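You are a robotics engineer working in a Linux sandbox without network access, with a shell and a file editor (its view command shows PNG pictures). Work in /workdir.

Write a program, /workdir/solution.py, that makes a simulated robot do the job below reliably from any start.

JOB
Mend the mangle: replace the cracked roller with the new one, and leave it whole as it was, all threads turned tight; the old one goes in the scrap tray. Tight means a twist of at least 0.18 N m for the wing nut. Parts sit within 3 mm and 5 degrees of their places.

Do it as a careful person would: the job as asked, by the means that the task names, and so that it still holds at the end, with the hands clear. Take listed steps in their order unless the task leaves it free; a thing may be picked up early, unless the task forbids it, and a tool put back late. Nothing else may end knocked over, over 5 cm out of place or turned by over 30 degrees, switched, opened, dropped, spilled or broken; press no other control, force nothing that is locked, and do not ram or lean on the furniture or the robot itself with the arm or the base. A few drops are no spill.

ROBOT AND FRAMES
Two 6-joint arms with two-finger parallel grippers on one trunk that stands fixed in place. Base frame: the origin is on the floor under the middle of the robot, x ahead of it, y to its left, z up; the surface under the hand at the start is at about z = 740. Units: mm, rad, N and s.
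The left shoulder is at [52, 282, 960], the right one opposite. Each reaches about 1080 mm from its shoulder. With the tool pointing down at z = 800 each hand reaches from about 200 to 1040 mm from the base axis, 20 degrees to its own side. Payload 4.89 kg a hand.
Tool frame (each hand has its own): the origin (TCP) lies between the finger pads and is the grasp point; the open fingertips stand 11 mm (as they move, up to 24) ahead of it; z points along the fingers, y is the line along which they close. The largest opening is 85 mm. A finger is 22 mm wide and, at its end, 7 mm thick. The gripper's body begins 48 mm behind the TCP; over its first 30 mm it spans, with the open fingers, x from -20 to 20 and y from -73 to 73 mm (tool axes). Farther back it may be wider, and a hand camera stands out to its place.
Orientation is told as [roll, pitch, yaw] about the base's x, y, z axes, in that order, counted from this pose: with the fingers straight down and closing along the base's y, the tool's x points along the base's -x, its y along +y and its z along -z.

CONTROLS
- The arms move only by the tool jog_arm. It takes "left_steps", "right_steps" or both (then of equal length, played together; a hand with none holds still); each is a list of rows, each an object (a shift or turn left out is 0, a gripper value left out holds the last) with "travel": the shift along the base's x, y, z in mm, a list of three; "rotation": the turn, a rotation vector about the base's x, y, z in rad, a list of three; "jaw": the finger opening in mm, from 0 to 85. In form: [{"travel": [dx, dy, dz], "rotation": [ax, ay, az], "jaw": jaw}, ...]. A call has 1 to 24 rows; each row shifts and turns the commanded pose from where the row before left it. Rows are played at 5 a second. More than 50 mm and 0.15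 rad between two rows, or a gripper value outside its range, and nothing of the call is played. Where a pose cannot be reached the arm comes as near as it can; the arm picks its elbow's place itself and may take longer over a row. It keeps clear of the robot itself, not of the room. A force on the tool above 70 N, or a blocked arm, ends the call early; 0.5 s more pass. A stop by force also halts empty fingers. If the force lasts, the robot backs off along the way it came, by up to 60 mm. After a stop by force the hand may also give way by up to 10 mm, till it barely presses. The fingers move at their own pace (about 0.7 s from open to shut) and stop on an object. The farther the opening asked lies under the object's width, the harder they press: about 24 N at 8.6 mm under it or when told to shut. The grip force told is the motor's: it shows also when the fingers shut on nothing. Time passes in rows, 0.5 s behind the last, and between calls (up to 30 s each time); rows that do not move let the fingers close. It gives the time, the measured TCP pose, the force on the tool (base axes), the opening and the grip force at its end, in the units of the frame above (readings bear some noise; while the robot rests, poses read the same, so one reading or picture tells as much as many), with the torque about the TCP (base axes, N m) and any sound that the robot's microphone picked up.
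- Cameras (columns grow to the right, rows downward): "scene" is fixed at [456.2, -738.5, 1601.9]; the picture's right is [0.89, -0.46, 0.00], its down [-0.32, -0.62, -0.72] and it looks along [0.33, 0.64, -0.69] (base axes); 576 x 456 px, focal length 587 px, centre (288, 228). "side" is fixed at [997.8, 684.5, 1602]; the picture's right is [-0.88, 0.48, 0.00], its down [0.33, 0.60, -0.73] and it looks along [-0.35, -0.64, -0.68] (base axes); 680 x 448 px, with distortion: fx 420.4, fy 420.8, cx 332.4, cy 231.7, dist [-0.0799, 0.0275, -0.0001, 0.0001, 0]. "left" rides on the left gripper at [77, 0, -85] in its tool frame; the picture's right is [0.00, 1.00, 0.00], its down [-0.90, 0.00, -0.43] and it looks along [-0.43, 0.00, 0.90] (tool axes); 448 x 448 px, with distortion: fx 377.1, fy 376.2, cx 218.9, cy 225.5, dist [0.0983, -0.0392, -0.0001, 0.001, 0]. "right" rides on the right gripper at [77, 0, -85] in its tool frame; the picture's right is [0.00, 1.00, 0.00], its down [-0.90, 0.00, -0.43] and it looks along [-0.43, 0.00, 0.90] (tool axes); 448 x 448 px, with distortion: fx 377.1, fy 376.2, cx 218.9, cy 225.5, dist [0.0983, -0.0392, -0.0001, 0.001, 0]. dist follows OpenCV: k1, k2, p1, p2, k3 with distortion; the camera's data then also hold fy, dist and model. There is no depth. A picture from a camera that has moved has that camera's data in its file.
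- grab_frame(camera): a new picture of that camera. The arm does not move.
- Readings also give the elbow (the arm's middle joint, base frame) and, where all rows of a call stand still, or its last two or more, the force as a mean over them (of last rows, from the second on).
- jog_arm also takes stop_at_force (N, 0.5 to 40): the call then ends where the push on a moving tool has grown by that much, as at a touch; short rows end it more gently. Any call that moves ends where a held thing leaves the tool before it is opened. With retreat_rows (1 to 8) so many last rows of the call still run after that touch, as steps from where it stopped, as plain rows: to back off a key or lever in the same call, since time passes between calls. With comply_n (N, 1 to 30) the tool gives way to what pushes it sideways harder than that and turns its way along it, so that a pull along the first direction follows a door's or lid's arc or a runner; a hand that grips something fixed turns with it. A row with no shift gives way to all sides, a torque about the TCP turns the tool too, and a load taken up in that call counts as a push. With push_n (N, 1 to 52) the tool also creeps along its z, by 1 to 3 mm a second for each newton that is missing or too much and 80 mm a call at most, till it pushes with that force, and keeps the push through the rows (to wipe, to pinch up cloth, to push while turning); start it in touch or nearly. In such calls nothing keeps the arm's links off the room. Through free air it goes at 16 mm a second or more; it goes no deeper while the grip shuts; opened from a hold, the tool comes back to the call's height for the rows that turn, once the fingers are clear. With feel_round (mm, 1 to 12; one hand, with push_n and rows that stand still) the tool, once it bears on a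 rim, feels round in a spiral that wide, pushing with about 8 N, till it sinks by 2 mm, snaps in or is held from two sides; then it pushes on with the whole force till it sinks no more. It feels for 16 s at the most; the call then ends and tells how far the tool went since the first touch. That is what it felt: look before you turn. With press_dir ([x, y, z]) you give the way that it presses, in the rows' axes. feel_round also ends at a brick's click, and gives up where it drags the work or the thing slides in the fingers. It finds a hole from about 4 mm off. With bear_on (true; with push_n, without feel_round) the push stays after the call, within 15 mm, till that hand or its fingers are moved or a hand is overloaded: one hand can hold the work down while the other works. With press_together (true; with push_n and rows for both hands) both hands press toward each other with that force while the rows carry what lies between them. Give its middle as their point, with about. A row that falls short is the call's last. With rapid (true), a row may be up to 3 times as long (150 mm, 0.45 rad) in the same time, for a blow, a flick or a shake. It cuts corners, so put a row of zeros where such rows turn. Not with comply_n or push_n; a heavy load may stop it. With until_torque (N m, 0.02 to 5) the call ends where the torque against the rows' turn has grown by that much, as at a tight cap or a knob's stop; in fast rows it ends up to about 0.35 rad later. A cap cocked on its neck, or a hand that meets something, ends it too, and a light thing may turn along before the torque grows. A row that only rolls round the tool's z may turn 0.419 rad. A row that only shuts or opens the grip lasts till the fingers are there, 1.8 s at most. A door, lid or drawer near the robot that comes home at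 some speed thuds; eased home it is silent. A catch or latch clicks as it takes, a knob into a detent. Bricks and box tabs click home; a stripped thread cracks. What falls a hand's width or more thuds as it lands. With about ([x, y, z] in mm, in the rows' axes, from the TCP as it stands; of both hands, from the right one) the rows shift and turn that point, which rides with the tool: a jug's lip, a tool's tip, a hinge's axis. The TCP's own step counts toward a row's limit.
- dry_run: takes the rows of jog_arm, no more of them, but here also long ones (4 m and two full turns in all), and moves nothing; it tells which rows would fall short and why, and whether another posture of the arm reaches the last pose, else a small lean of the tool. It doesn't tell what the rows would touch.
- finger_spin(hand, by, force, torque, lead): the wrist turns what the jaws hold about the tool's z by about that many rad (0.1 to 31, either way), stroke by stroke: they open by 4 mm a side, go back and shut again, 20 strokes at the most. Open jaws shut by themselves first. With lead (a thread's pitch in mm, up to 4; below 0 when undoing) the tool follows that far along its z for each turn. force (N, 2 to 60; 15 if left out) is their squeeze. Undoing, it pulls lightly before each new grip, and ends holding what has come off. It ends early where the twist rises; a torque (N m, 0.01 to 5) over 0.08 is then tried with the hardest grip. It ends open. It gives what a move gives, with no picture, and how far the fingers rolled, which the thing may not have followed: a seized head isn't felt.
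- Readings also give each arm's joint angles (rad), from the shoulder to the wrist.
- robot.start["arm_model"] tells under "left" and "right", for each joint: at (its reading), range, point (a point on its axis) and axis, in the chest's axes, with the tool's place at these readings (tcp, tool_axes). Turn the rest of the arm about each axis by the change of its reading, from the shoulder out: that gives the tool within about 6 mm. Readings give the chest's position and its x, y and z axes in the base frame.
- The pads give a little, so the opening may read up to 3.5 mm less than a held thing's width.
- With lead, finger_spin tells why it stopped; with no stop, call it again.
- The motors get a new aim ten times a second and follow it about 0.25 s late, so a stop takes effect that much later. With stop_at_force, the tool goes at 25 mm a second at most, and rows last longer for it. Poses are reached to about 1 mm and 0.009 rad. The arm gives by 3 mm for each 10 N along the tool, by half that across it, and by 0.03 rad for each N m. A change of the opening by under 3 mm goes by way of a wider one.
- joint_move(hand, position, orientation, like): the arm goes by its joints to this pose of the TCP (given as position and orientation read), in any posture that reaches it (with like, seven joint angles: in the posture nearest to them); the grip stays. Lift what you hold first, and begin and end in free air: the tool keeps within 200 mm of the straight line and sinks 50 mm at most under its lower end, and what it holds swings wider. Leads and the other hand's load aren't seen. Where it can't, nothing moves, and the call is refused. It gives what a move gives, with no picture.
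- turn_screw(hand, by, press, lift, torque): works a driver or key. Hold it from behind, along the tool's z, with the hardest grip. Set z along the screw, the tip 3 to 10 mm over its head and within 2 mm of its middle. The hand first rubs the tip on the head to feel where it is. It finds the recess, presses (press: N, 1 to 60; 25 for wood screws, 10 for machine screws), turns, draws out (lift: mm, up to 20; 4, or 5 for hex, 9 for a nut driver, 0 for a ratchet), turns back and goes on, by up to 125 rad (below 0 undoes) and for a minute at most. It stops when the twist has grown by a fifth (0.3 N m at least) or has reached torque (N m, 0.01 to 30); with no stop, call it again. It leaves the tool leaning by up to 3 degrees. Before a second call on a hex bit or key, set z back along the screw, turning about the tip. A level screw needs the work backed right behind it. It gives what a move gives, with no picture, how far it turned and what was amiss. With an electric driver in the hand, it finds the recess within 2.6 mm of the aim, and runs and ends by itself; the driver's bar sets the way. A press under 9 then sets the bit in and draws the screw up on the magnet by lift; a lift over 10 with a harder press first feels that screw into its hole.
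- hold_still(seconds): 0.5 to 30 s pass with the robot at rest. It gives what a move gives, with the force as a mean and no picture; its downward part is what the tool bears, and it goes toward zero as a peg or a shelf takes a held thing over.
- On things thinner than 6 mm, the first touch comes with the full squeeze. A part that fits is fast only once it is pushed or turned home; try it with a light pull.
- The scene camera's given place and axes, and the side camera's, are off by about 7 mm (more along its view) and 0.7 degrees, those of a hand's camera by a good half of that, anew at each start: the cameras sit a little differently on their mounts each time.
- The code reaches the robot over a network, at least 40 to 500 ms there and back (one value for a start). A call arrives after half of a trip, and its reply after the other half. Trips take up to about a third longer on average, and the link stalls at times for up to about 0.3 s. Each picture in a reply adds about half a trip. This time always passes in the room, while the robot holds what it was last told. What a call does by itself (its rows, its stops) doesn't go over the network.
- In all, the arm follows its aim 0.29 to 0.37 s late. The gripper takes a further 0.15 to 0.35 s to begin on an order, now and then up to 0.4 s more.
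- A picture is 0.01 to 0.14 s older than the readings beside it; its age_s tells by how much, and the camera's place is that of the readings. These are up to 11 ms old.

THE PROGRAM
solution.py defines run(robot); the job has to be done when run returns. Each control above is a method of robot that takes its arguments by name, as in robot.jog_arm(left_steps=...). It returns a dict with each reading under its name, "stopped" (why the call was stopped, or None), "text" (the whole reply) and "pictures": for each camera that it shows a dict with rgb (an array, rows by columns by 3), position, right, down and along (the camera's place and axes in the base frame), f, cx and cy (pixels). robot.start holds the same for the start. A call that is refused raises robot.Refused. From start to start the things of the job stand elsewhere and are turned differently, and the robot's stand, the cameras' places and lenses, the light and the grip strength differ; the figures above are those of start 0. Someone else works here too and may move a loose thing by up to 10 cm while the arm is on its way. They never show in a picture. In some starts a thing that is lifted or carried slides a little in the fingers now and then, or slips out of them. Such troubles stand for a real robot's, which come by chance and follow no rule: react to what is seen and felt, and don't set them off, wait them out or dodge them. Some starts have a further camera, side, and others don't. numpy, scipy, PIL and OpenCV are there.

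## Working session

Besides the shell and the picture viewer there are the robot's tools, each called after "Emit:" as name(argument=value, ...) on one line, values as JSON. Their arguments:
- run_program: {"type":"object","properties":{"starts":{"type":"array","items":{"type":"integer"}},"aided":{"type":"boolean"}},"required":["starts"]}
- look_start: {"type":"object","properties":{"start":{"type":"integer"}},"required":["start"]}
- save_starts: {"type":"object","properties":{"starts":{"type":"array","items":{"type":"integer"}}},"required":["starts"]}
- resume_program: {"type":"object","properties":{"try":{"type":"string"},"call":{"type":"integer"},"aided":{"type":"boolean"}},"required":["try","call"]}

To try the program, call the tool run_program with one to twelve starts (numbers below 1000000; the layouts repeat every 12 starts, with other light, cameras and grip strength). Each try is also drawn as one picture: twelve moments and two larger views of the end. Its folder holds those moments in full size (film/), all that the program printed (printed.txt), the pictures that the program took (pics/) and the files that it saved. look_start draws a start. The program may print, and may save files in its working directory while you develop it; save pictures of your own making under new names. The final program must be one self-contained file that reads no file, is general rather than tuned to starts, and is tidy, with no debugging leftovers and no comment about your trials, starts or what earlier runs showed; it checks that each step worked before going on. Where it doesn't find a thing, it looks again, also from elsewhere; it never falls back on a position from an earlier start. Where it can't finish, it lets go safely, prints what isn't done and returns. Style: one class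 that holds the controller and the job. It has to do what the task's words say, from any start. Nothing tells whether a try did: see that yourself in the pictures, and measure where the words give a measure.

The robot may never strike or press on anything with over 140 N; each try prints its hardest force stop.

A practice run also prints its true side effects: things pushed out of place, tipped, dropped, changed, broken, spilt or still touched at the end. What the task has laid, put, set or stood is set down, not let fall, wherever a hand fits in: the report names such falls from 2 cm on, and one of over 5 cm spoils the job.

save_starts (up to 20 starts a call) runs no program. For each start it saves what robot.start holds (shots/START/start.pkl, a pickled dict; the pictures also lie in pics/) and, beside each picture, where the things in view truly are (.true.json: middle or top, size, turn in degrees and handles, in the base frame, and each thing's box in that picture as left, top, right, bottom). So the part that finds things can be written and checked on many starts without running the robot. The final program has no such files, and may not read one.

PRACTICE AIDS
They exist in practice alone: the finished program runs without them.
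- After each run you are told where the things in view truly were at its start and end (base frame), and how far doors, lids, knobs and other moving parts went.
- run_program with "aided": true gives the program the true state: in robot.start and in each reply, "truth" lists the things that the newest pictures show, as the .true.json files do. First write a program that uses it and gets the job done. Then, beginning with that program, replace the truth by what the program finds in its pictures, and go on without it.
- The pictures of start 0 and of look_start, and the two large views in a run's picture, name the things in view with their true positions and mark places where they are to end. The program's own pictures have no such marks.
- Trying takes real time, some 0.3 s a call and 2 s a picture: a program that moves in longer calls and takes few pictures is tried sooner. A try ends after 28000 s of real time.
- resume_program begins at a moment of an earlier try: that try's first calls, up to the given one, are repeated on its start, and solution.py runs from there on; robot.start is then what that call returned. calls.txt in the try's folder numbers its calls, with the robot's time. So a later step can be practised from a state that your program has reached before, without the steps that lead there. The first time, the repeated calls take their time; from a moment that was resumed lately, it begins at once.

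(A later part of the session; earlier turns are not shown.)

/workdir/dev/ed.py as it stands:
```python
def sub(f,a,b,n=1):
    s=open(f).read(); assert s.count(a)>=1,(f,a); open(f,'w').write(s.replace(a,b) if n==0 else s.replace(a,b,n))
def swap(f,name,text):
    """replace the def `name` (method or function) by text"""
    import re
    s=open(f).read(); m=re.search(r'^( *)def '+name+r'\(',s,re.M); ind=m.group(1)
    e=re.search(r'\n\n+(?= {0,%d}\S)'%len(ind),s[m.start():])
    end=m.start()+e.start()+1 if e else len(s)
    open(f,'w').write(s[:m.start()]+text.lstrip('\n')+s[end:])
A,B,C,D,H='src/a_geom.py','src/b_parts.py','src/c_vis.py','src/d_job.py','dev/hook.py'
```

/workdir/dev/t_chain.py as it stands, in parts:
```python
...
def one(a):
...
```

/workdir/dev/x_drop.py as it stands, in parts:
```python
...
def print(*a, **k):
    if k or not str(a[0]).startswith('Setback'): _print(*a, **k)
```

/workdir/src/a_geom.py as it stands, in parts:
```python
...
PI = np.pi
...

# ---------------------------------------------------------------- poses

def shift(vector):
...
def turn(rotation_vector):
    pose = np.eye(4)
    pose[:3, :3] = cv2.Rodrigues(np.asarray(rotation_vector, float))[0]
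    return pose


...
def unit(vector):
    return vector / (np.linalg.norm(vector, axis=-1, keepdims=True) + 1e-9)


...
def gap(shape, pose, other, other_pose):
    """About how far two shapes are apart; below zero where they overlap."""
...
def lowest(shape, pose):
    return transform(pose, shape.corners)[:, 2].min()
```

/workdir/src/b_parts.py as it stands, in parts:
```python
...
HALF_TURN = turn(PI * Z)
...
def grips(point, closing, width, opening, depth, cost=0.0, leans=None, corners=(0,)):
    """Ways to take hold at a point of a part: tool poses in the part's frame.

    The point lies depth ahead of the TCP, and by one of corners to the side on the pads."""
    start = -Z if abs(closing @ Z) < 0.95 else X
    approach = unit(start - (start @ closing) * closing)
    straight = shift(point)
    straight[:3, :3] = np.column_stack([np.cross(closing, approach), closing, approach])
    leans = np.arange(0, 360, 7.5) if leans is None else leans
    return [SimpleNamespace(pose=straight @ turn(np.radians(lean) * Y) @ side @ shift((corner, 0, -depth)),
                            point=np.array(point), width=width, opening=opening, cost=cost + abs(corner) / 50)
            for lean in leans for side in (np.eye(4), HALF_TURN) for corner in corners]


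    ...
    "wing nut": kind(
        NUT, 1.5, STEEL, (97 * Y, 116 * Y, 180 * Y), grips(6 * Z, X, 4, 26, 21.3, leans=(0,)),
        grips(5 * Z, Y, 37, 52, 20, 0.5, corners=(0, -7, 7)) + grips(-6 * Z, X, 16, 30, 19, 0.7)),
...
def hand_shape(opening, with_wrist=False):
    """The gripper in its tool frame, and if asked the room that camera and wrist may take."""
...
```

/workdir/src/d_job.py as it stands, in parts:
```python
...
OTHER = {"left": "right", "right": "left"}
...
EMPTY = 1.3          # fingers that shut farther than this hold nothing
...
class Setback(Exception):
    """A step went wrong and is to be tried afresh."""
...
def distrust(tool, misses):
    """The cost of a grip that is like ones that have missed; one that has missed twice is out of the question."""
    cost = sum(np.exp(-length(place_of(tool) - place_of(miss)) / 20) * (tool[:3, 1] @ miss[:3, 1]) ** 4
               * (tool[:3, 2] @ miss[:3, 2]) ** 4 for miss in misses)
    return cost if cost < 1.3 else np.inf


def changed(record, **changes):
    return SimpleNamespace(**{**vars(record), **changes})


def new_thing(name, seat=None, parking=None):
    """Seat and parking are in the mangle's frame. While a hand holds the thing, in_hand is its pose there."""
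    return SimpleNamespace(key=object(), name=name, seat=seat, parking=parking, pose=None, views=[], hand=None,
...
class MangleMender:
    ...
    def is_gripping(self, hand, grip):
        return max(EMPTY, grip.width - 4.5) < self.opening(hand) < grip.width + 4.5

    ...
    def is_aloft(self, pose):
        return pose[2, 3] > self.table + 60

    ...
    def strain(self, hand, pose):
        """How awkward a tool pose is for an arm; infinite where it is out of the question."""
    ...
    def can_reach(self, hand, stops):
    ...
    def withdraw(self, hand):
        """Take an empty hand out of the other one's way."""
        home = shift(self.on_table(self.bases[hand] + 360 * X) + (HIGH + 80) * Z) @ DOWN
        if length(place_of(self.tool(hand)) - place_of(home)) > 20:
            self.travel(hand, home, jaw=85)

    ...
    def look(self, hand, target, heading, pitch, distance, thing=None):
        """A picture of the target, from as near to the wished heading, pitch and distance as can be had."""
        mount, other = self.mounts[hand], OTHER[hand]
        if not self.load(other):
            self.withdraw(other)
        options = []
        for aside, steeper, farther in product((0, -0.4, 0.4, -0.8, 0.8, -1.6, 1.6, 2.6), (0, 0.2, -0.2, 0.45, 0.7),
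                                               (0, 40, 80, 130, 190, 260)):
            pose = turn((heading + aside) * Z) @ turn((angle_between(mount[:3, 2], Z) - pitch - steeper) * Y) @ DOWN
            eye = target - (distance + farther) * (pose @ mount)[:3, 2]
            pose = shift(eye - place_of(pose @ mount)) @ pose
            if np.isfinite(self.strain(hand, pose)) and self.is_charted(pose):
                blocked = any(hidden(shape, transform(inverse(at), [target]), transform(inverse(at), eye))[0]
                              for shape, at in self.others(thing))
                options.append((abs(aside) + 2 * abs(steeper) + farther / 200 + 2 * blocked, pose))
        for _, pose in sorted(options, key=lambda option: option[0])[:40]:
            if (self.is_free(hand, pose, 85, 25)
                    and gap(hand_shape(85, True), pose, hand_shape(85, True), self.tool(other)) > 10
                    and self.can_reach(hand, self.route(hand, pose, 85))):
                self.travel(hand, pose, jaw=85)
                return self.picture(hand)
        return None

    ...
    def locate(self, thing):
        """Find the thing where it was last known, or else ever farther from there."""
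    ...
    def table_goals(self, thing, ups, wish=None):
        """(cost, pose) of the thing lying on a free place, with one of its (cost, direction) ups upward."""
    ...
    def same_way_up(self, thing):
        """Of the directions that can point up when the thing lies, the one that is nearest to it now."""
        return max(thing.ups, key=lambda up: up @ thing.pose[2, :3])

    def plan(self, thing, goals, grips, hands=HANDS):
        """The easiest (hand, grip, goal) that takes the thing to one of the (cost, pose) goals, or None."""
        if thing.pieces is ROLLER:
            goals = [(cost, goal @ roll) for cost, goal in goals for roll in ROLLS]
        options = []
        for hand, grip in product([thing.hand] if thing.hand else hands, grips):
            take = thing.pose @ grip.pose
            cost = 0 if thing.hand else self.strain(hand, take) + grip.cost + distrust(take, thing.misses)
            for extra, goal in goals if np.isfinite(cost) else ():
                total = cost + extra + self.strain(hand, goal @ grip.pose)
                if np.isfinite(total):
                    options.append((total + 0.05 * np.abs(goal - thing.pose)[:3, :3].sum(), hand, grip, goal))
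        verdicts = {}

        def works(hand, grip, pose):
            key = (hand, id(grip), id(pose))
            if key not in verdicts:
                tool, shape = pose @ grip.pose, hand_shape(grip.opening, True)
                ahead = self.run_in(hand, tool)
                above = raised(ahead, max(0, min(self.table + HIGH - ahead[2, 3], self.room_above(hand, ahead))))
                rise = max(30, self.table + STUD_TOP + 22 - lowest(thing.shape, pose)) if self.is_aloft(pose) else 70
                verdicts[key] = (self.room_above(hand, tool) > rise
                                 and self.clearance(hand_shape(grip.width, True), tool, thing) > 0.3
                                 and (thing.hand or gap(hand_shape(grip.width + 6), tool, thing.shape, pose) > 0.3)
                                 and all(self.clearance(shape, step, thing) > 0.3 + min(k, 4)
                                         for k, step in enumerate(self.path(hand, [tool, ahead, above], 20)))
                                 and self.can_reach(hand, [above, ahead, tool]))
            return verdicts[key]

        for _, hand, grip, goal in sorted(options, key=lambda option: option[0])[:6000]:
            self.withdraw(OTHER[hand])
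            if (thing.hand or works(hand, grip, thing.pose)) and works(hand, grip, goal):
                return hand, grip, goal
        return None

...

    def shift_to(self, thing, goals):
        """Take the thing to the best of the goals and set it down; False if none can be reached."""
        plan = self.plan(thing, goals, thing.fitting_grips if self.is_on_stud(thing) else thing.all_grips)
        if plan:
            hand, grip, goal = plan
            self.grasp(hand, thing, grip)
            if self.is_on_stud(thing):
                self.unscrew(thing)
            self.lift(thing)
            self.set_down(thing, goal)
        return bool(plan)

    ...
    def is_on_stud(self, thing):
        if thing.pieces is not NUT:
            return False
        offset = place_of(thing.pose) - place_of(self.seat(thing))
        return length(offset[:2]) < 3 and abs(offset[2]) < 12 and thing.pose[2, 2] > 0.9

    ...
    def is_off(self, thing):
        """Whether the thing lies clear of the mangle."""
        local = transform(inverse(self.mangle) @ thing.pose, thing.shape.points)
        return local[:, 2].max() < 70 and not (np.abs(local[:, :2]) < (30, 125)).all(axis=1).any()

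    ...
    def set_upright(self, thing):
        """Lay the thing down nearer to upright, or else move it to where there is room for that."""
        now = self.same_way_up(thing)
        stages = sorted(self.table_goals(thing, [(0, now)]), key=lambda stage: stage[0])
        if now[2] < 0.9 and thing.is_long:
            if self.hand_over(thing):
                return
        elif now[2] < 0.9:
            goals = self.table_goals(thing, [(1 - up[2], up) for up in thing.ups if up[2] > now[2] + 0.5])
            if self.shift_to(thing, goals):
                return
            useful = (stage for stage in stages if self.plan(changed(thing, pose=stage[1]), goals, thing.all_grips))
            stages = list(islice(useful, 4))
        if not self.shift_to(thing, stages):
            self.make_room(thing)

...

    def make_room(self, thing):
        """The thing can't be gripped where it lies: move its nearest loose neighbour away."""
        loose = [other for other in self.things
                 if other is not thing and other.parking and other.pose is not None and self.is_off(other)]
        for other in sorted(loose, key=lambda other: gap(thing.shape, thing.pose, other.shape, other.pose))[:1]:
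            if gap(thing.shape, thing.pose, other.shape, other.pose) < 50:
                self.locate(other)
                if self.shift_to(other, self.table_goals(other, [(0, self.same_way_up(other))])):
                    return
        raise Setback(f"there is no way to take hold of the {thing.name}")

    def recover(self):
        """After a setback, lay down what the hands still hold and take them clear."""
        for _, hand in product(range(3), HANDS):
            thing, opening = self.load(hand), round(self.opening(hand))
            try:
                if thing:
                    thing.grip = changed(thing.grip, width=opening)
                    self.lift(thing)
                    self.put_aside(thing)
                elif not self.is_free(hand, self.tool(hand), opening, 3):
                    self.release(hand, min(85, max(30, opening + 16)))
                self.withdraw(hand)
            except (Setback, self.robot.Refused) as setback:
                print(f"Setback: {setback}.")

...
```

```bash
cd /workdir && cat dev/t_chain.py dev/why.py dev/x_drop.py dev/hook.py dev/off.py; cat dev/mk.sh dev/lg; ls; ls runs 2>/dev/null | tail -5
```

```text
exec(open('/workdir/dev/why.py').read())
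from multiprocessing import Pool
class Done(Exception): pass
def world(run,stage):
    r=Run(run); p=next(x[2] for x in r.ps if x[3].get('stage')==stage); j=offline(r.job(p+2))
    for t in j.things:
        if t.pose is None: t.pose=next(x[5][j.things.index(t)]['pose'] for x in r.ps[p:] if x[5][j.things.index(t)]['pose'] is not None)
        t.hand=None
    return j
def sim(j,t):
    log=[]
    def grasp(h,th,g): th.hand,th.grip,th.in_hand=h,g,inverse(g.pose); log.append(f'{th.name[-3:]}{g.width}')
    def set_down(th,goal): th.pose,th.hand=goal,None
    def seat(th,goal): raise Done
    j.grasp=j.close_in=grasp; j.set_down=set_down; j.lower_into_seat=seat
    j.lift=j.travel=j.measure_load=j.move=j.release=j.locate=lambda *a,**k:None
    try:
        for _ in range(6): (j.screw_on if t.pieces is NUT else j.put_in)(t)
    except Done: return True,log
    except Setback: return False,log
    return None,log
W={}
def one(a):
    k,idx=a; rng=np.random.default_rng(k); run='021_start'+str([24,38,39,44,45][k%5])
    if run not in W: W[run]=world(run,7)
    j=W[run]; keep=[x.pose for x in j.things]; t=j.things[idx]; t.misses=[]
    for _ in range(999):
        lie=t.lies[rng.integers(len(t.lies))]; c=transform(j.mangle,(rng.normal(-60,130),rng.normal(0,220),0))
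        on=(abs(transform(inverse(j.mangle),c)[:2])<(66,130)).all()
        t.pose=shift(c+14.4*on*Z)@lie
        if j.clearance(t.shape,raised(t.pose,.6),t)>0.2 and c[0]>260: break
    at=transform(inverse(j.mangle),c)[:2].round(); P=t.pose; t0=time.time(); ok,log=sim(j,t)
    for x,p in zip(j.things,keep): x.pose,x.hand=p,None
    return t.name,ok,f'{k} {run[9:]} {at} {_p(P)} {log} {time.time()-t0:.0f}s',len(log),time.time()-t0
if __name__=='__main__':
    n=int(sys.argv[1])
    for idx in map(int,sys.argv[2:]):
        R=Pool(2).map(one,[(k,idx) for k in range(n)])
        print(R[0][0],sum(r[1] is True for r in R),'of',n,'grips',Counter(r[3] for r in R if r[1]),'max s',round(max(r[4] for r in R)))
        for r in [r for r in R if not r[1]][:12]: print('   ',r[1],r[2])
exec(open('/workdir/dev/off.py').read())
from collections import Counter
def offline(job):
    job.can_reach=lambda hand,stops: all(job.room_above(hand,s)>-1 for s in stops)
    job.withdraw=lambda hand: None
    return job
def why(job,thing,pose,grips):
    c=Counter()
    for hand,grip in product(HANDS,grips):
        tool,shape=pose@grip.pose,hand_shape(grip.opening,True)
        if not np.isfinite(job.strain(hand,tool)): c[hand,'strain']+=1; continue
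        ahead=backed(tool,RUN_IN); above=raised(ahead,max(0,min(job.table+HIGH-ahead[2,3],job.room_above(hand,ahead))))
        rise=max(60,job.table+STUD_TOP+30-lowest(thing.shape,pose)) if job.is_aloft(pose) else 90
        if job.room_above(hand,tool)<=rise: c[hand,'room',round(job.room_above(hand,tool))]+=1
        elif job.clearance(hand_shape(grip.width,True),tool,thing)<=.3: c[hand,'closed']+=1
        elif gap(hand_shape(grip.width+6),tool,thing.shape,pose)<=.3: c[hand,'self']+=1
        elif not all(job.clearance(shape,s,thing)>.3+min(k,4) for k,s in enumerate(job.path(hand,[tool,ahead,above],20))): c[hand,'way']+=1
        else: c[hand,'OK']+=1
    return dict(c)
def where(r,name,a,b):
    out=[]
    for p in range(a,min(b,len(r.pics)+r.p0)):
        c=[x for x in r.pics[p-r.p0][2].get('truth') or [] if x['name']==name]
        if c: out.append(p); x=c[-1]
    return out,(x if out else None)
def _extra(job):
    rng = np.random.default_rng(int(job.state['pictures']['left']['rgb'].sum()) + _SEED)
    play, close_in, st = job.play, job.close_in, dict(left=None, n={})
    def closing(hand, th, grip):
        st['left'] = None; close_in(hand, th, grip)
        if st['n'].get(job.stage, 0) < 1 and rng.random() < _P: st['left'] = rng.uniform(10, 560)
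    def playing(hand, rows, **o):
        th = job.load(hand)
        if th and st['left'] is not None:
            for k, row in enumerate(rows):
                st['left'] -= length(np.array(row.get('travel', [0, 0, 0.])))
                if st['left'] < 0:
                    st['left'] = None; st['n'][job.stage] = st['n'].get(job.stage, 0) + 1
                    rows = rows[:k] + [dict(row, jaw=min(85, th.grip.width + 20))] + rows[k + 1:k + 4]
                    for a in range(0, len(rows), 24): job.robot.jog_arm(**{hand + '_steps': rows[a:a + 24]}, **o)
                    job.state = job.robot.jog_arm(**{hand + '_steps': [{}, {}, {'jaw': 0}]})
                    _log('  DROP', th.name, job.robot.n, job.state[hand + '_position'], job.opening(hand))
                    job.follow_load(th); return False
        return play(hand, rows, **o)
    job.play, job.close_in = playing, closing
_SEED, _P = 0, 0.8
_print = print
def print(*a, **k):
    if k or not str(a[0]).startswith('Setback'): _print(*a, **k)


# ================= practice hook (not part of the final file)
import pickle, time, sys, traceback
_T0 = time.process_time()
def _log(*a):
    with open('log.txt', 'a') as f: print(*a, file=f)
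def _p(T): return None if T is None else f"{np.round(T[:3,3],1).tolist()} yaw{np.degrees(np.arctan2(T[1,1],T[0,1])):.1f} tilt{np.degrees(np.arccos(np.clip(T[2,2],-1,1))):.1f}"
class _Spy:
    def __init__(s, r):
        s.r = r; s.start = r.start; s.Refused = r.Refused; s.n = 0; s.pics = 0; s.truth = []; s.clock = 0; s.states = open('states.pkl', 'wb'); s.rec = open('rec.pkl', 'wb'); pickle.dump(dict(r.start), s.rec)
    def __getattr__(s, name):
        def call(**kw):
            try: out = getattr(s.r, name)(**kw)
            except s.Refused as e:
                s.n += 1; _log('   REFUSED', name, str(e)[:200]); pickle.dump((name, kw, str(e)), s.rec); raise
            s.n += 1; pickle.dump((name, kw, dict(out)), s.rec); s.rec.flush()
            s.clock = out.get('clock', s.clock)
            if name == 'grab_frame': s.pics += 1; s.truth = out.get('truth') or []
            if name == 'dry_run':
                if 'every row' not in out['text']: _log('      dry', out['text'][:150].replace('\n', ' '))
            elif name != 'grab_frame':
                heard = [l for l in out['text'].split('\n') if l.startswith('heard')]
                h = 'right' if 'right_steps' in kw else 'left'
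                if 'out of reach' in out['text']: _log('      SHORT', s.n, h, out[h + '_position'])
                if heard or out['stopped']: _log('      stop', s.n, h, (out['stopped'] or '')[:90], heard, out[h + '_position'], 'op', out[h + '_opening'], 'F', out[h + '_wrist_force'])
            return out
        return call
def _wrap(name):
    f = getattr(MangleMender, name)
    def g(self, *a, **k):
        th = next((x for x in a if isinstance(x, SimpleNamespace) and hasattr(x, 'seat')), None); r = self.robot
        tag = lambda: f"{r.clock:.0f}s c{r.n} p{r.pics} cpu{time.process_time()-_T0:.0f} {name} {th.name if th else ''}"
        if name == 'see_to': _log('==', tag(), a[1].__name__); self.stage = getattr(self, 'stage', -1) + 1; _dump(self, 'see_to')
        if name == 'locate': _dump(self, 'locate')
        try: out = f(self, *a, **k)
        except Setback as e:
            if not hasattr(e, 'seen'): e.seen = 1; _log('  SETBACK', tag(), e)
            raise
        if name == 'rank': _log('      rank', f'p{r.pics}', len(a[1]), [(round(float(m), 2), np.round(p[:3, 3]).astype(int).tolist(), round(np.degrees(np.arccos(np.clip(p[2, 2], -1, 1))))) for m, p in out[:3]])
        elif name == 'tighten': _log('      tighten', out, self.state[a[0] + '_moment'], self.opening(a[0]), self.state[a[0] + '_grip_force'])
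        elif name == 'plan': _log('   ', tag(), out and (out[0], out[1].width, _p(th.pose @ out[1].pose), '->', _p(out[2] @ out[1].pose)))
        elif name in ('calibrate', 'find_mangle', 'survey', 'fine_tune'): _log('   ', tag(), _p(self.mangle), np.round(_S[-8:], 2).tolist())
        elif name != 'see_to':
            t = ''
            if name in ('locate', 'confirm', 'measure_load'):
                c = [x for x in r.truth if x['name'] == th.name]
                if c:
                    x = min(c, key=lambda x: length(np.array(x['centre']) - th.pose[:3, 3])); t = f"err {np.round(th.pose[:3,3]-x['centre'],1).tolist()} true yaw{x['yaw']} tilt{x['tilt']}"
                t += f' sup {_S[-1]:.2f}'
            _log('   ', tag(), _p(th.pose), t)
        return out
    setattr(MangleMender, name, g)
for _n in 'see_to rank fine_tune tighten plan calibrate find_mangle survey locate confirm measure_load catch_thread close_in make_room lift set_down put_aside lower_into_seat unscrew screw_down hand_over'.split():
    if hasattr(MangleMender, _n): _wrap(_n)
def _dump(job, tag):
    d = {k: v for k, v in vars(job).items() if k in ('mounts', 'given_mounts', 'table', 'table_colours', 'mangle', 'bases', 'stage')}
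    if tag != 'pic': d.update(bare=job.bare, headroom=job.headroom.astype(np.float32))
    d['state'] = {k: v for k, v in job.state.items() if k != 'pictures'}
    pickle.dump((tag, job.robot.n, job.robot.pics, d, [p for _, p in job.fixtures], [{k: getattr(t, k) for k in ('pose', 'hand', 'in_hand', 'grip', 'misses', 'tight')} for t in job.things]), job.robot.states); job.robot.states.flush()
def _restore(job, rec):
    vars(job).update(rec[3])
    job.fixtures = list(zip((job.frame, job.studs, job.crank), rec[4]))
    for t, d in zip(job.things, rec[5]): vars(t).update(d)
_picture = MangleMender.picture
def _pic(self, hand):
    v = _picture(self, hand); _dump(self, 'pic'); return v
MangleMender.picture = _pic
_S = []; _support = support
def support(*a, **k):
    _S.append(float(_support(*a, **k))); return _S[-1]
def run(robot):
    spy = _Spy(robot)
    if '_RESUME' in globals():
        import base64, zlib
        first, rec = pickle.loads(zlib.decompress(base64.b64decode(_RESUME))); spy.start = first
        job = MangleMender(spy); _restore(job, rec); spy.n, spy.pics = rec[1:3]; job.survey = lambda: None
        see, skip = job.see_to, [job.stage]; job.stage -= 1
        def see_to(*a):
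            skip[0] -= 1
            if skip[0] < 0: return see(*a)
        job.see_to = see_to
    else: job = MangleMender(spy)
    if '_extra' in globals(): _extra(job)
    try: job.mend()
    except Exception: _log(traceback.format_exc()); print('CRASH')
    _log('END', spy.clock, spy.n, spy.pics, time.process_time() - _T0)
exec(open('/workdir/dev/lib.py').read()); exec(open('/workdir/src/d_job.py').read())
_h=open('/workdir/dev/hook.py').read(); exec(_h[_h.index('def _restore'):_h.index('_picture =')]); exec(_h[_h.index('def _p('):_h.index('class _Spy')])
np.set_printoptions(precision=2,suppress=True,linewidth=200)
def loadall(f):
    out=[]
    with open(f,'rb') as h:
        while True:
            try: out.append(pickle.load(h))
            except Exception: return out
class Run:
    def __init__(s,name):
        s.dir='/workdir/runs/'+name; s.rec=loadall(s.dir+'/rec.pkl'); s.states=loadall(s.dir+'/states.pkl')
        s.pics=[r for r in s.rec[1:] if r[0]=='grab_frame']; s.ps=[x for x in s.states if x[0]=='pic']; s.p0=s.ps[0][2]
    def job(s,p):
        first=s.rec[0] if 'arm_model' in s.rec[0] else pickle.load(open('/workdir/shots/0/start.pkl','rb'))
        job=MangleMender(SimpleNamespace(start=first,Refused=KeyError,grab_frame=lambda camera:s.pics[p-s.p0][2]))
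        for x in s.states:
            if x[0]!='pic' and x[2]<p: vars(job).update(x[3])
        _restore(job,s.ps[p-s.p0]); return job
    def view(s,p,mounts=None):
        job=s.job(p); r=s.pics[p-s.p0]; h=r[1]['camera']
        if mounts: job.mounts=mounts
        v=job.picture(h); v.rgb=r[2]['pictures'][h]['rgb']; v.truth=r[2].get('truth'); v.job=job; return v
    def show(s,ps,cols=3,scale=1,**k):
        ims=[]
        for p in ps:
            v=s.view(p); im=draw(v,v.job.others(None),scale,**k); ImageDraw.Draw(im).text((3,3),f'p{p} {v.hand}',fill=(255,0,0)); ims.append(im)
        save(ims,cols)
    def calls(s,a,b,hand=None):
        off=s.ps[0][1]-[i for i,r in enumerate(s.rec) if i and r[0]=='grab_frame'][0]
        for n in range(a,b+1):
            r=s.rec[n-off]
            if isinstance(r[2],str): print(n,'REFUSED',r[2]); continue
            if r[0] not in('jog_arm','hold_still'): continue
            h=hand or ('left' if 'left_steps' in r[1] else 'right'); rows=r[1].get(h+'_steps',[]); o=r[2]
            print(n,h[0],len(rows),np.sum([x.get('travel',[0,0,0]) for x in rows],0).round(1).tolist(),{k[:5]:v for k,v in r[1].items() if 'steps' not in k},(o['stopped'] or '')[11:17],o[h+'_position'],o[h+'_orientation'],o[h+'_opening'],o[h+'_wrist_force'],o[h+'_moment'][2],'SHORT' if 'out of reach' in o['text'] else '')
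#!/bin/bash
cd /workdir; cat src/a_geom.py src/b_parts.py src/c_vis.py src/d_job.py "$@" > solution.py; python -c "
import time;t=time.time();exec(open('solution.py').read());print('ok',round(time.time()-t,1))"
#!/bin/bash
# dev/lg RUN PATTERN BEFORE AFTER [max]
grep -v "force on the tool changed" /workdir/runs/$1/log.txt | sed 's/cpu[0-9]* //; s/; the commanded pose[^[]*/ /; s/^ *//; s/(1 is at the shoulder)//' | grep -m${5:-1} -B$3 -A$4 "$2" | cut -c1-${W:-170}
dev
pics
runs
shots
solution.py
src
start0
tmp
022_start43
022_start44
022_start45
022_start46
022_start47
```

```bash
cd /workdir && for n in "wing nut" "bearing block" "leaf spring" "top bar"; do echo "$n"; grep -h "locate $n" runs/0{18,19,20,21,22}*/log.txt | grep -o "true yaw.* tilt[0-9.]*" | sed 's/.*tilt//' | awk '{printf "%d\n",$1+0.5}' | sort -n | uniq -c | awk '{printf "%s:%s ",$2,$1}'; echo; done; grep -c "SETBACK.*slipped" runs/02[01]*/log.txt | tr '\n' ' '; echo; grep -h "SETBACK.*slipped" runs/0{18,20,21}*/log.txt | sed 's/.*the //' | sort | uniq -c
```

```text
wing nut
0:299 97:31 180:2 
bearing block
0:178 1:11 2:80 69:1 90:20 108:2 180:11 
leaf spring
0:123 1:1 2:3 180:14 
top bar
0:143 59:1 
runs/020_start24/log.txt:10 runs/020_start33/log.txt:0 runs/021_start24/log.txt:2 runs/021_start37/log.txt:0 runs/021_start38/log.txt:0 runs/021_start39/log.txt:2 runs/021_start40/log.txt:0 runs/021_start41/log.txt:1 runs/021_start42/log.txt:0 runs/021_start43/log.txt:0 runs/021_start44/log.txt:0 runs/021_start45/log.txt:0 runs/021_start46/log.txt:0 runs/021_start47/log.txt:0 
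      5 bearing block slipped
      3 leaf spring slipped
      1 top bar slipped
     17 wing nut slipped
```

```bash
cd /workdir && grep -H "wing nut" runs/*/log.txt | grep -E "true yaw.* tilt1[01][0-9]" | cut -c1-220 | head -5; grep -H "wing nut" runs/*/log.txt | grep -E "true yaw.* tilt1[78][0-9]" | cut -c1-220 | head -5; git -C /workdir log --oneline 2>/dev/null | head -3; grep -h "plan wing nut" runs/022*/log.txt | grep -E "', (37|16)," | cut -c1-200 | head -12
```

```text
runs/022_start46/log.txt:    2074s c1205 p228 cpu329 locate wing nut [654.9, 885.2, 746.5] yaw-59.0 tilt116.0 err [-357.1, 578.2, -4.5] true yaw152.0 tilt180 sup 0.36
runs/022_start46/log.txt:    2146s c1248 p242 cpu353 locate wing nut [440.6, 886.0, 764.8] yaw-47.3 tilt109.0 err [-571.4, 579.0, 13.8] true yaw152.0 tilt180 sup 0.38
    1504s c674 p110 cpu133 plan wing nut ('left', 37, '[656.9, 335.0, 764.6] yaw96.5 tilt124.8', '->', '[600.9, 340.0, 764.5] yaw89.9 tilt135.0')
    1813s c967 p145 cpu181 plan wing nut ('right', 37, '[606.0, -330.0, 766.0] yaw90.0 tilt135.5', '->', '[609.9, -347.4, 763.2] yaw-30.0 tilt127.5')
    1813s c969 p145 cpu181 plan wing nut ('right', 37, '[605.8, -338.2, 764.7] yaw-60.0 tilt128.0', '->', '[600.9, -330.0, 765.7] yaw90.0 tilt135.0')
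    1813s c971 p145 cpu182 plan wing nut ('right', 37, '[611.8, -344.2, 764.7] yaw-30.0 tilt128.0', '->', '[600.9, -330.0, 765.7] yaw90.0 tilt135.0')
    1813s c974 p145 cpu182 plan wing nut ('right', 37, '[620.0, -346.4, 764.7] yaw-0.0 tilt128.0', '->', '[600.9, -330.0, 765.7] yaw90.0 tilt135.0')
    1813s c976 p145 cpu182 plan wing nut ('right', 37, '[698.1, -200.7, 767.1] yaw113.7 tilt171.7', '->', '[618.1, -331.1, 766.6] yaw120.0 tilt172.0')
    1868s c1007 p151 cpu191 plan wing nut ('right', 37, '[758.3, -132.5, 768.2] yaw76.2 tilt142.5', '->', '[602.3, -330.0, 768.2] yaw90.0 tilt142.5')
    1587s c914 p136 cpu155 plan wing nut ('left', 37, '[411.8, -244.2, 764.0] yaw-30.0 tilt128.0', '->', '[410.4, -213.5, 765.0] yaw30.0 tilt135.0')
    1587s c917 p136 cpu155 plan wing nut ('right', 37, '[420.0, -246.4, 764.0] yaw0.0 tilt128.0', '->', '[403.5, -220.5, 765.0] yaw60.0 tilt135.0')
    1587s c920 p136 cpu156 plan wing nut ('right', 37, '[428.2, -244.2, 764.0] yaw30.0 tilt128.0', '->', '[403.5, -220.5, 765.0] yaw60.0 tilt135.0')
    1587s c924 p136 cpu156 plan wing nut ('right', 37, '[434.2, -238.2, 764.0] yaw60.0 tilt128.0', '->', '[403.5, -220.5, 765.0] yaw60.0 tilt135.0')
    1599s c950 p137 cpu160 plan wing nut ('left', 37, '[411.8, -244.2, 764.0] yaw-30.0 tilt128.0', '->', '[410.4, -213.5, 765.0] yaw30.0 tilt135.0')
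```

```bash
cd /workdir && python - <<'E'
exec(open('dev/ed.py').read())
sub(B,"(97 * Y, 116 * Y, 180 * Y)","(97 * Y, 180 * Y)")
E
time timeout 560 python dev/t_chain.py 40 7
```

```text
real	9m20.020s
user	0m0.611s
sys	0m0.161s
```

```bash
cd /workdir && pkill -f t_chain; cat > tmp/p.py <<'E'
import sys; sys.argv=['x']
src=open('/workdir/dev/t_chain.py').read().replace("__name__=='__main__'","False"); exec(src)
import cProfile,pstats
pr=cProfile.Profile()
for k in range(6):
    pr.enable(); r=one((k,7)); pr.disable(); print(r[1],r[2],flush=True)
pstats.Stats(pr).sort_stats('cumtime').print_stats(16)
E
OMP_NUM_THREADS=1 OPENBLAS_NUM_THREADS=1 timeout 500 python tmp/p.py 2>&1 | cut -c1-170 | grep -v '^$'
```

```text
True 0 24 [110. 208.] [853.4, 208.5, 746.8] yaw15.0 tilt97.0 ['nut37', 'nut37', 'nut4'] 4s
False 1 38 [47. 73.] [841.1, 122.5, 761.5] yaw-120.0 tilt97.0 [] 4s
```

```bash
cd /workdir && pkill -f tmp/p.py; for s in 36 37 38 39 40 41 42 43 44 45 46 47; do echo "$s $(grep -c DROP runs/022_start$s/log.txt) $(cut -c1-75 runs/022_start$s/printed.txt | tail -1) | $(grep locate runs/022_start$s/log.txt | tail -1 | cut -d' ' -f8-22)"; done; ls runs/022_start36; cat dev/ends.py
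```

```text
36 3 Stopped: the top bar was not found. Not done: take off the top bar; take of | cpu83 locate top bar [701.9, -1.1, 748.6] yaw89.9 tilt180.0 err [15.9, -67.1, -111.4] true yaw-132.0
37 8 The mangle is mended. | cpu140 locate scrap tray [925.5, -359.6, 739.1] yaw90.0 tilt0.0 err [1.5, 0.4, -12.9] true yaw-90.0
38 11 The mangle is mended. | cpu195 locate scrap tray [931.3, -262.1, 740.3] yaw87.9 tilt0.0 err [0.3, -0.1, -11.7] true yaw-92.0
39 5 Stopped: the cracked roller was not found. Not done: put the cracked roller | cpu96 locate scrap tray [925.2, -392.1, 739.8] yaw88.3 tilt0.0 err [-2.8, -2.1, -12.2] true yaw-92.0
40 8 Stopped: the wing nut would not go where it should. Not done: fit the wing  | cpu241 locate wing nut [570.5, -430.7, 751.2] yaw89.8 tilt0.0 err [0.5, 0.3, 0.2] true yaw90.0
41 6 Stopped: the cracked roller was not found. Not done: put the cracked roller | cpu109 locate scrap tray [822.1, -160.3, 740.1] yaw89.9 tilt0.0 err [-1.9, -0.3, -11.9] true yaw-90.0
42 6 Stopped: the cracked roller was not found. Not done: put the cracked roller | cpu88 locate scrap tray [923.3, -360.0, 740.5] yaw89.8 tilt0.0 err [-0.7, 0.0, -11.5] true yaw-90.0
43 12 Stopped: the wing nut would not go where it should. Not done: fit the wing  | cpu210 locate wing nut [357.1, -159.0, 743.6] yaw6.6 tilt97.2 err [1.1, -0.0, -3.4] true yaw-175.0
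44 9 Stopped: the bearing block would not go where it should. Not done: fit the  | cpu174 locate bearing block [644.9, -3.0, 758.0] yaw82.9 tilt0.0 err [-0.1, 0.0, -1.0] true yaw-98.0
45 6 Stopped: the new roller was not found. Not done: fit the new roller; fit th | cpu90 locate new roller [776.0, 451.8, 763.4] yaw-166.5 tilt2.2 err [0.0, -0.2, -0.6] true yaw-166.0
46 10 Stopped: the wing nut would not go where it should. Not done: fit the wing  | cpu353 locate wing nut [440.6, 886.0, 764.8] yaw-47.3 tilt109.0 err [-571.4, 579.0, 13.8] true yaw152.0
47 7 Stopped: the new roller would not go where it should. Not done: fit the new | cpu162 locate new roller [1058.1, 252.8, 761.2] yaw76.8 tilt0.0 err [0.1, -0.2, 0.2] true yaw77.0
calls.txt
film
film.png
log.txt
pics
printed.txt
rec.pkl
solution.py
states.pkl
import sys,glob
from PIL import Image, ImageDraw
run=sys.argv[1]; ss=sys.argv[2:]
ims=[]
for s in ss:
    im=Image.open(sorted(glob.glob(f'/workdir/runs/{run}_start{s}/film/*.png'))[-1]).convert('RGB'); im=im.resize((480,480*im.height//im.width)); ImageDraw.Draw(im).text((4,4),s,fill=(255,0,0)); ims.append(im)
w,h=ims[0].size; c=3 if len(ims)<10 else 4; out=Image.new('RGB',(w*min(c,len(ims)),h*((len(ims)+c-1)//c)))
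for i,im in enumerate(ims): out.paste(im,(i%c*w,i//c*h))
out.save('/workdir/tmp/a.png')
```

```bash
cd /workdir && python - <<'E'
exec(open('dev/ed.py').read())
sub(B,'''                            point=np.array(point), width=width, opening=opening, cost=cost + abs(corner) / 50)
            for lean in leans for side in (np.eye(4), HALF_TURN) for corner in corners]
''','''                            point=np.array(point), width=width, least=width - 4.5, opening=opening,
                            cost=cost + abs(corner) / 50)
            for lean in leans for side in (np.eye(4), HALF_TURN) for corner in corners]


def pinches(thing):
    """Rough grips on a small thing from all round: it turns in the fingers, but can be moved."""
    found = []
    for yaw in np.arange(0, PI, PI / 12):
        closing = turn(yaw * Z)[:3, 0] @ thing.pose[:3, :3]
        low, high = np.sort(thing.shape.corners @ closing)[[0, -1]]
        found += grips(closing * (low + high) / 2, closing, round(high - low), round(high - low) + 8, 20, 2,
                       corners=(0, -7, 7))
    return [changed(grip, least=0) for grip in found]
''')
sub(D,'''def changed(record, **changes):
    return SimpleNamespace(**{**vars(record), **changes})


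''','')
sub(A,'''# ---------------------------------------------------------------- poses
''','''def changed(record, **changes):
    return SimpleNamespace(**{**vars(record), **changes})


# ---------------------------------------------------------------- poses
''')
sub(D,"max(EMPTY, grip.width - 4.5) <","max(EMPTY, grip.least) <")
sub(D,"changed(thing.grip, width=opening)","changed(thing.grip, width=opening, least=0)")
sub(D,'''        options = []
        for hand, grip in product([thing.hand] if thing.hand else hands, grips):
            take = thing.pose @ grip.pose
            cost = 0 if thing.hand else self.strain(hand, take) + grip.cost + distrust(take, thing.misses)
            for extra, goal in goals if np.isfinite(cost) else ():
                total = cost + extra + self.strain(hand, goal @ grip.pose)
                if np.isfinite(total):
                    options.append((total + 0.05 * np.abs(goal - thing.pose)[:3, :3].sum(), hand, grip, goal))
        verdicts = {}

''','''        options, verdicts = [], {}

        def effort(hand, grip, pose):
            tool = pose @ grip.pose
            is_clear = tool[2, 2] < 0 and lowest(hand_shape(grip.width), tool) > self.table + 0.3
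            return self.strain(hand, tool) if is_clear else np.inf

''')
sub(D,'''        for _, hand, grip, goal in sorted(options, key=lambda option: option[0])[:6000]:
''','''        for hand, grip in product([thing.hand] if thing.hand else hands, grips):
            cost = 0 if thing.hand else effort(hand, grip, thing.pose) + distrust(thing.pose @ grip.pose, thing.misses)
            for extra, goal in goals if np.isfinite(cost) else ():
                total = cost + grip.cost + extra + effort(hand, grip, goal)
                if np.isfinite(total):
                    options.append((total + 0.05 * np.abs(goal - thing.pose)[:3, :3].sum(), hand, grip, goal))
        for _, hand, grip, goal in sorted(options, key=lambda option: option[0]):
''')
sub(D,'''            self.withdraw(OTHER[hand])
            if (thing.hand or works''','''            if (thing.hand or works''')
sub(D,'''                                 and self.can_reach(hand, [above, ahead, tool]))
''','''                                 )
                if verdicts[key]:
                    self.withdraw(OTHER[hand])
                    verdicts[key] = self.can_reach(hand, [above, ahead, tool])
''')
sub(D,'''20)))
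                                 )
''','''20))))
''')
sub(D,'''            goals = self.table_goals(thing, [(1 - up[2], up) for up in thing.ups if up[2] > now[2] + 0.5])
            if self.shift_to(thing, goals):
                return
            useful = (stage for stage in stages if self.plan(changed(thing, pose=stage[1]), goals, thing.all_grips))
            stages = list(islice(useful, 4))
        if not self.shift_to(thing, stages):
''','''            goals = self.table_goals(thing, [(1 - up[2], up if up[2] > 0.9 else unit(up + 0.35 * now))
                                             for up in thing.ups if up[2] > now[2] + 0.5])
            if self.shift_to(thing, goals) or self.shift_to(thing, [
                    stage for stage in stages[:12] if self.plan(changed(thing, pose=stage[1]), goals, thing.all_grips)]):
                return
        if not self.shift_to(thing, stages):
''')
swap(D,'make_room','''    def make_room(self, thing):
        """The thing can't be gripped well where it lies: pinch it out of there, or move its neighbour away."""
        def move_away(part, grips):
            return self.shift_to(part, self.table_goals(part, [(0, self.same_way_up(part))]), grips)

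        def distance(part):
            return gap(thing.shape, thing.pose, part.shape, part.pose)

        if not thing.is_long and not self.is_aloft(thing.pose) and move_away(thing, pinches(thing)):
            return
        loose = [part for part in self.things if part is not thing and part.parking and part.pose is not None
                 and self.is_off(part) and distance(part) < 50]
        for part in sorted(loose, key=distance):
            self.locate(part)
            if move_away(part, part.all_grips):
                return
        raise Setback(f"there is no way to take hold of the {thing.name}")
''')
sub(D,'''    def shift_to(self, thing, goals):''','''    def shift_to(self, thing, goals, grips=None):''')
sub(D,'''thing.fitting_grips if self.is_on_stud(thing) else thing.all_grips)''','''thing.fitting_grips if self.is_on_stud(thing) else grips or thing.all_grips)''')
E
grep -n "def plan" -A42 src/d_job.py | cut -c1-140 | tail -36; export OMP_NUM_THREADS=1 OPENBLAS_NUM_THREADS=1; timeout 500 python tmp/p.py 2>&1 | cut -c1-170 | grep -v '^$'
```

```text
624-            tool = pose @ grip.pose
625-            is_clear = tool[2, 2] < 0 and lowest(hand_shape(grip.width), tool) > self.table + 0.3
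626-            return self.strain(hand, tool) if is_clear else np.inf
627-
628-        def works(hand, grip, pose):
629-            key = (hand, id(grip), id(pose))
630-            if key not in verdicts:
631-                tool, shape = pose @ grip.pose, hand_shape(grip.opening, True)
632-                ahead = self.run_in(hand, tool)
633-                above = raised(ahead, max(0, min(self.table + HIGH - ahead[2, 3], self.room_above(hand, ahead))))
634-                rise = max(30, self.table + STUD_TOP + 22 - lowest(thing.shape, pose)) if self.is_aloft(pose) else 70
635-                verdicts[key] = (self.room_above(hand, tool) > rise
636-                                 and self.clearance(hand_shape(grip.width, True), tool, thing) > 0.3
637-                                 and (thing.hand or gap(hand_shape(grip.width + 6), tool, thing.shape, pose) > 0.3)
638-                                 and all(self.clearance(shape, step, thing) > 0.3 + min(k, 4)
639-                                         for k, step in enumerate(self.path(hand, [tool, ahead, above], 20))))
640-                if verdicts[key]:
641-                    self.withdraw(OTHER[hand])
642-                    verdicts[key] = self.can_reach(hand, [above, ahead, tool])
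643-            return verdicts[key]
644-
645-        for hand, grip in product([thing.hand] if thing.hand else hands, grips):
646-            cost = 0 if thing.hand else effort(hand, grip, thing.pose) + distrust(thing.pose @ grip.pose, thing.misses)
647-            for extra, goal in goals if np.isfinite(cost) else ():
648-                total = cost + grip.cost + extra + effort(hand, grip, goal)
649-                if np.isfinite(total):
650-                    options.append((total + 0.05 * np.abs(goal - thing.pose)[:3, :3].sum(), hand, grip, goal))
651-        for _, hand, grip, goal in sorted(options, key=lambda option: option[0]):
652-            if (thing.hand or works(hand, grip, thing.pose)) and works(hand, grip, goal):
653-                return hand, grip, goal
654-        return None
655-
656-    def grasp(self, hand, thing, grip):
657-        self.travel(hand, self.run_in(hand, thing.pose @ grip.pose), jaw=grip.opening)
658-        self.close_in(hand, thing, grip)
659-
True 0 24 [110. 208.] [853.4, 208.5, 746.8] yaw15.0 tilt97.0 ['nut37', 'nut37', 'nut4'] 3s
False 1 38 [47. 73.] [841.1, 122.5, 761.5] yaw-120.0 tilt97.0 [] 13s
True 2 39 [-128.  -91.] [665.9, -141.1, 750.5] yaw150.0 tilt180.0 ['nut37', 'nut37', 'nut37', 'nut4'] 4s
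True 3 44 [-392.   92.] [301.7, 242.3, 749.7] yaw120.0 tilt180.0 ['nut37', 'nut37', 'nut37', 'nut4'] 4s
True 4 45 [-83. 366.] [661.0, 516.0, 746.6] yaw60.0 tilt97.0 ['nut37', 'nut37', 'nut4'] 3s
True 5 24 [ -5. 250.] [738.5, 250.1, 750.7] yaw120.0 tilt180.0 ['nut37', 'nut37', 'nut37', 'nut37', 'nut4'] 7s
         29660285 function calls (29660179 primitive calls) in 35.576 seconds
   Ordered by: cumulative time
   List reduced from 307 to 16 due to restriction <16>
   ncalls  tottime  percall  cumtime  percall filename:lineno(function)
        6    0.002    0.000   35.576    5.929 <string>:23(one)
        6    0.000    0.000   33.489    5.582 <string>:10(sim)
       20    0.001    0.000   33.489    1.674 <string>:906(screw_on)
      128    1.164    0.009   33.170    0.259 <string>:617(plan)
       15    0.002    0.000   33.101    2.207 <string>:926(set_upright)
   662370    1.162    0.000   20.570    0.000 <string>:623(effort)
    87304    0.685    0.000   16.517    0.000 <string>:146(strain)
       24    0.001    0.000   14.713    0.613 <string>:718(shift_to)
    31575    0.047    0.000   11.176    0.000 <string>:628(works)
        1    0.001    0.001   10.142   10.142 <string>:992(make_room)
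        1    0.000    0.000   10.056   10.056 <string>:994(move_away)
     4875    0.067    0.000    9.214    0.002 <string>:155(clearance)
    53860    2.032    0.000    9.151    0.000 <string>:145(gap)
    91150    0.955    0.000    7.629    0.000 <string>:124(room_above)
    66322    0.545    0.000    7.488    0.000 <string>:139(yaw_and_tilt)
```

```bash
cd /workdir && dev/mk.sh dev/hook.py && mkdir -p tmp/snap && (OMP_NUM_THREADS=1 OPENBLAS_NUM_THREADS=1 nohup python -u dev/t_chain.py 40 7 3 5 6 2 > tmp/chain.txt 2>&1 &)
```

```text
ok 0.5
```

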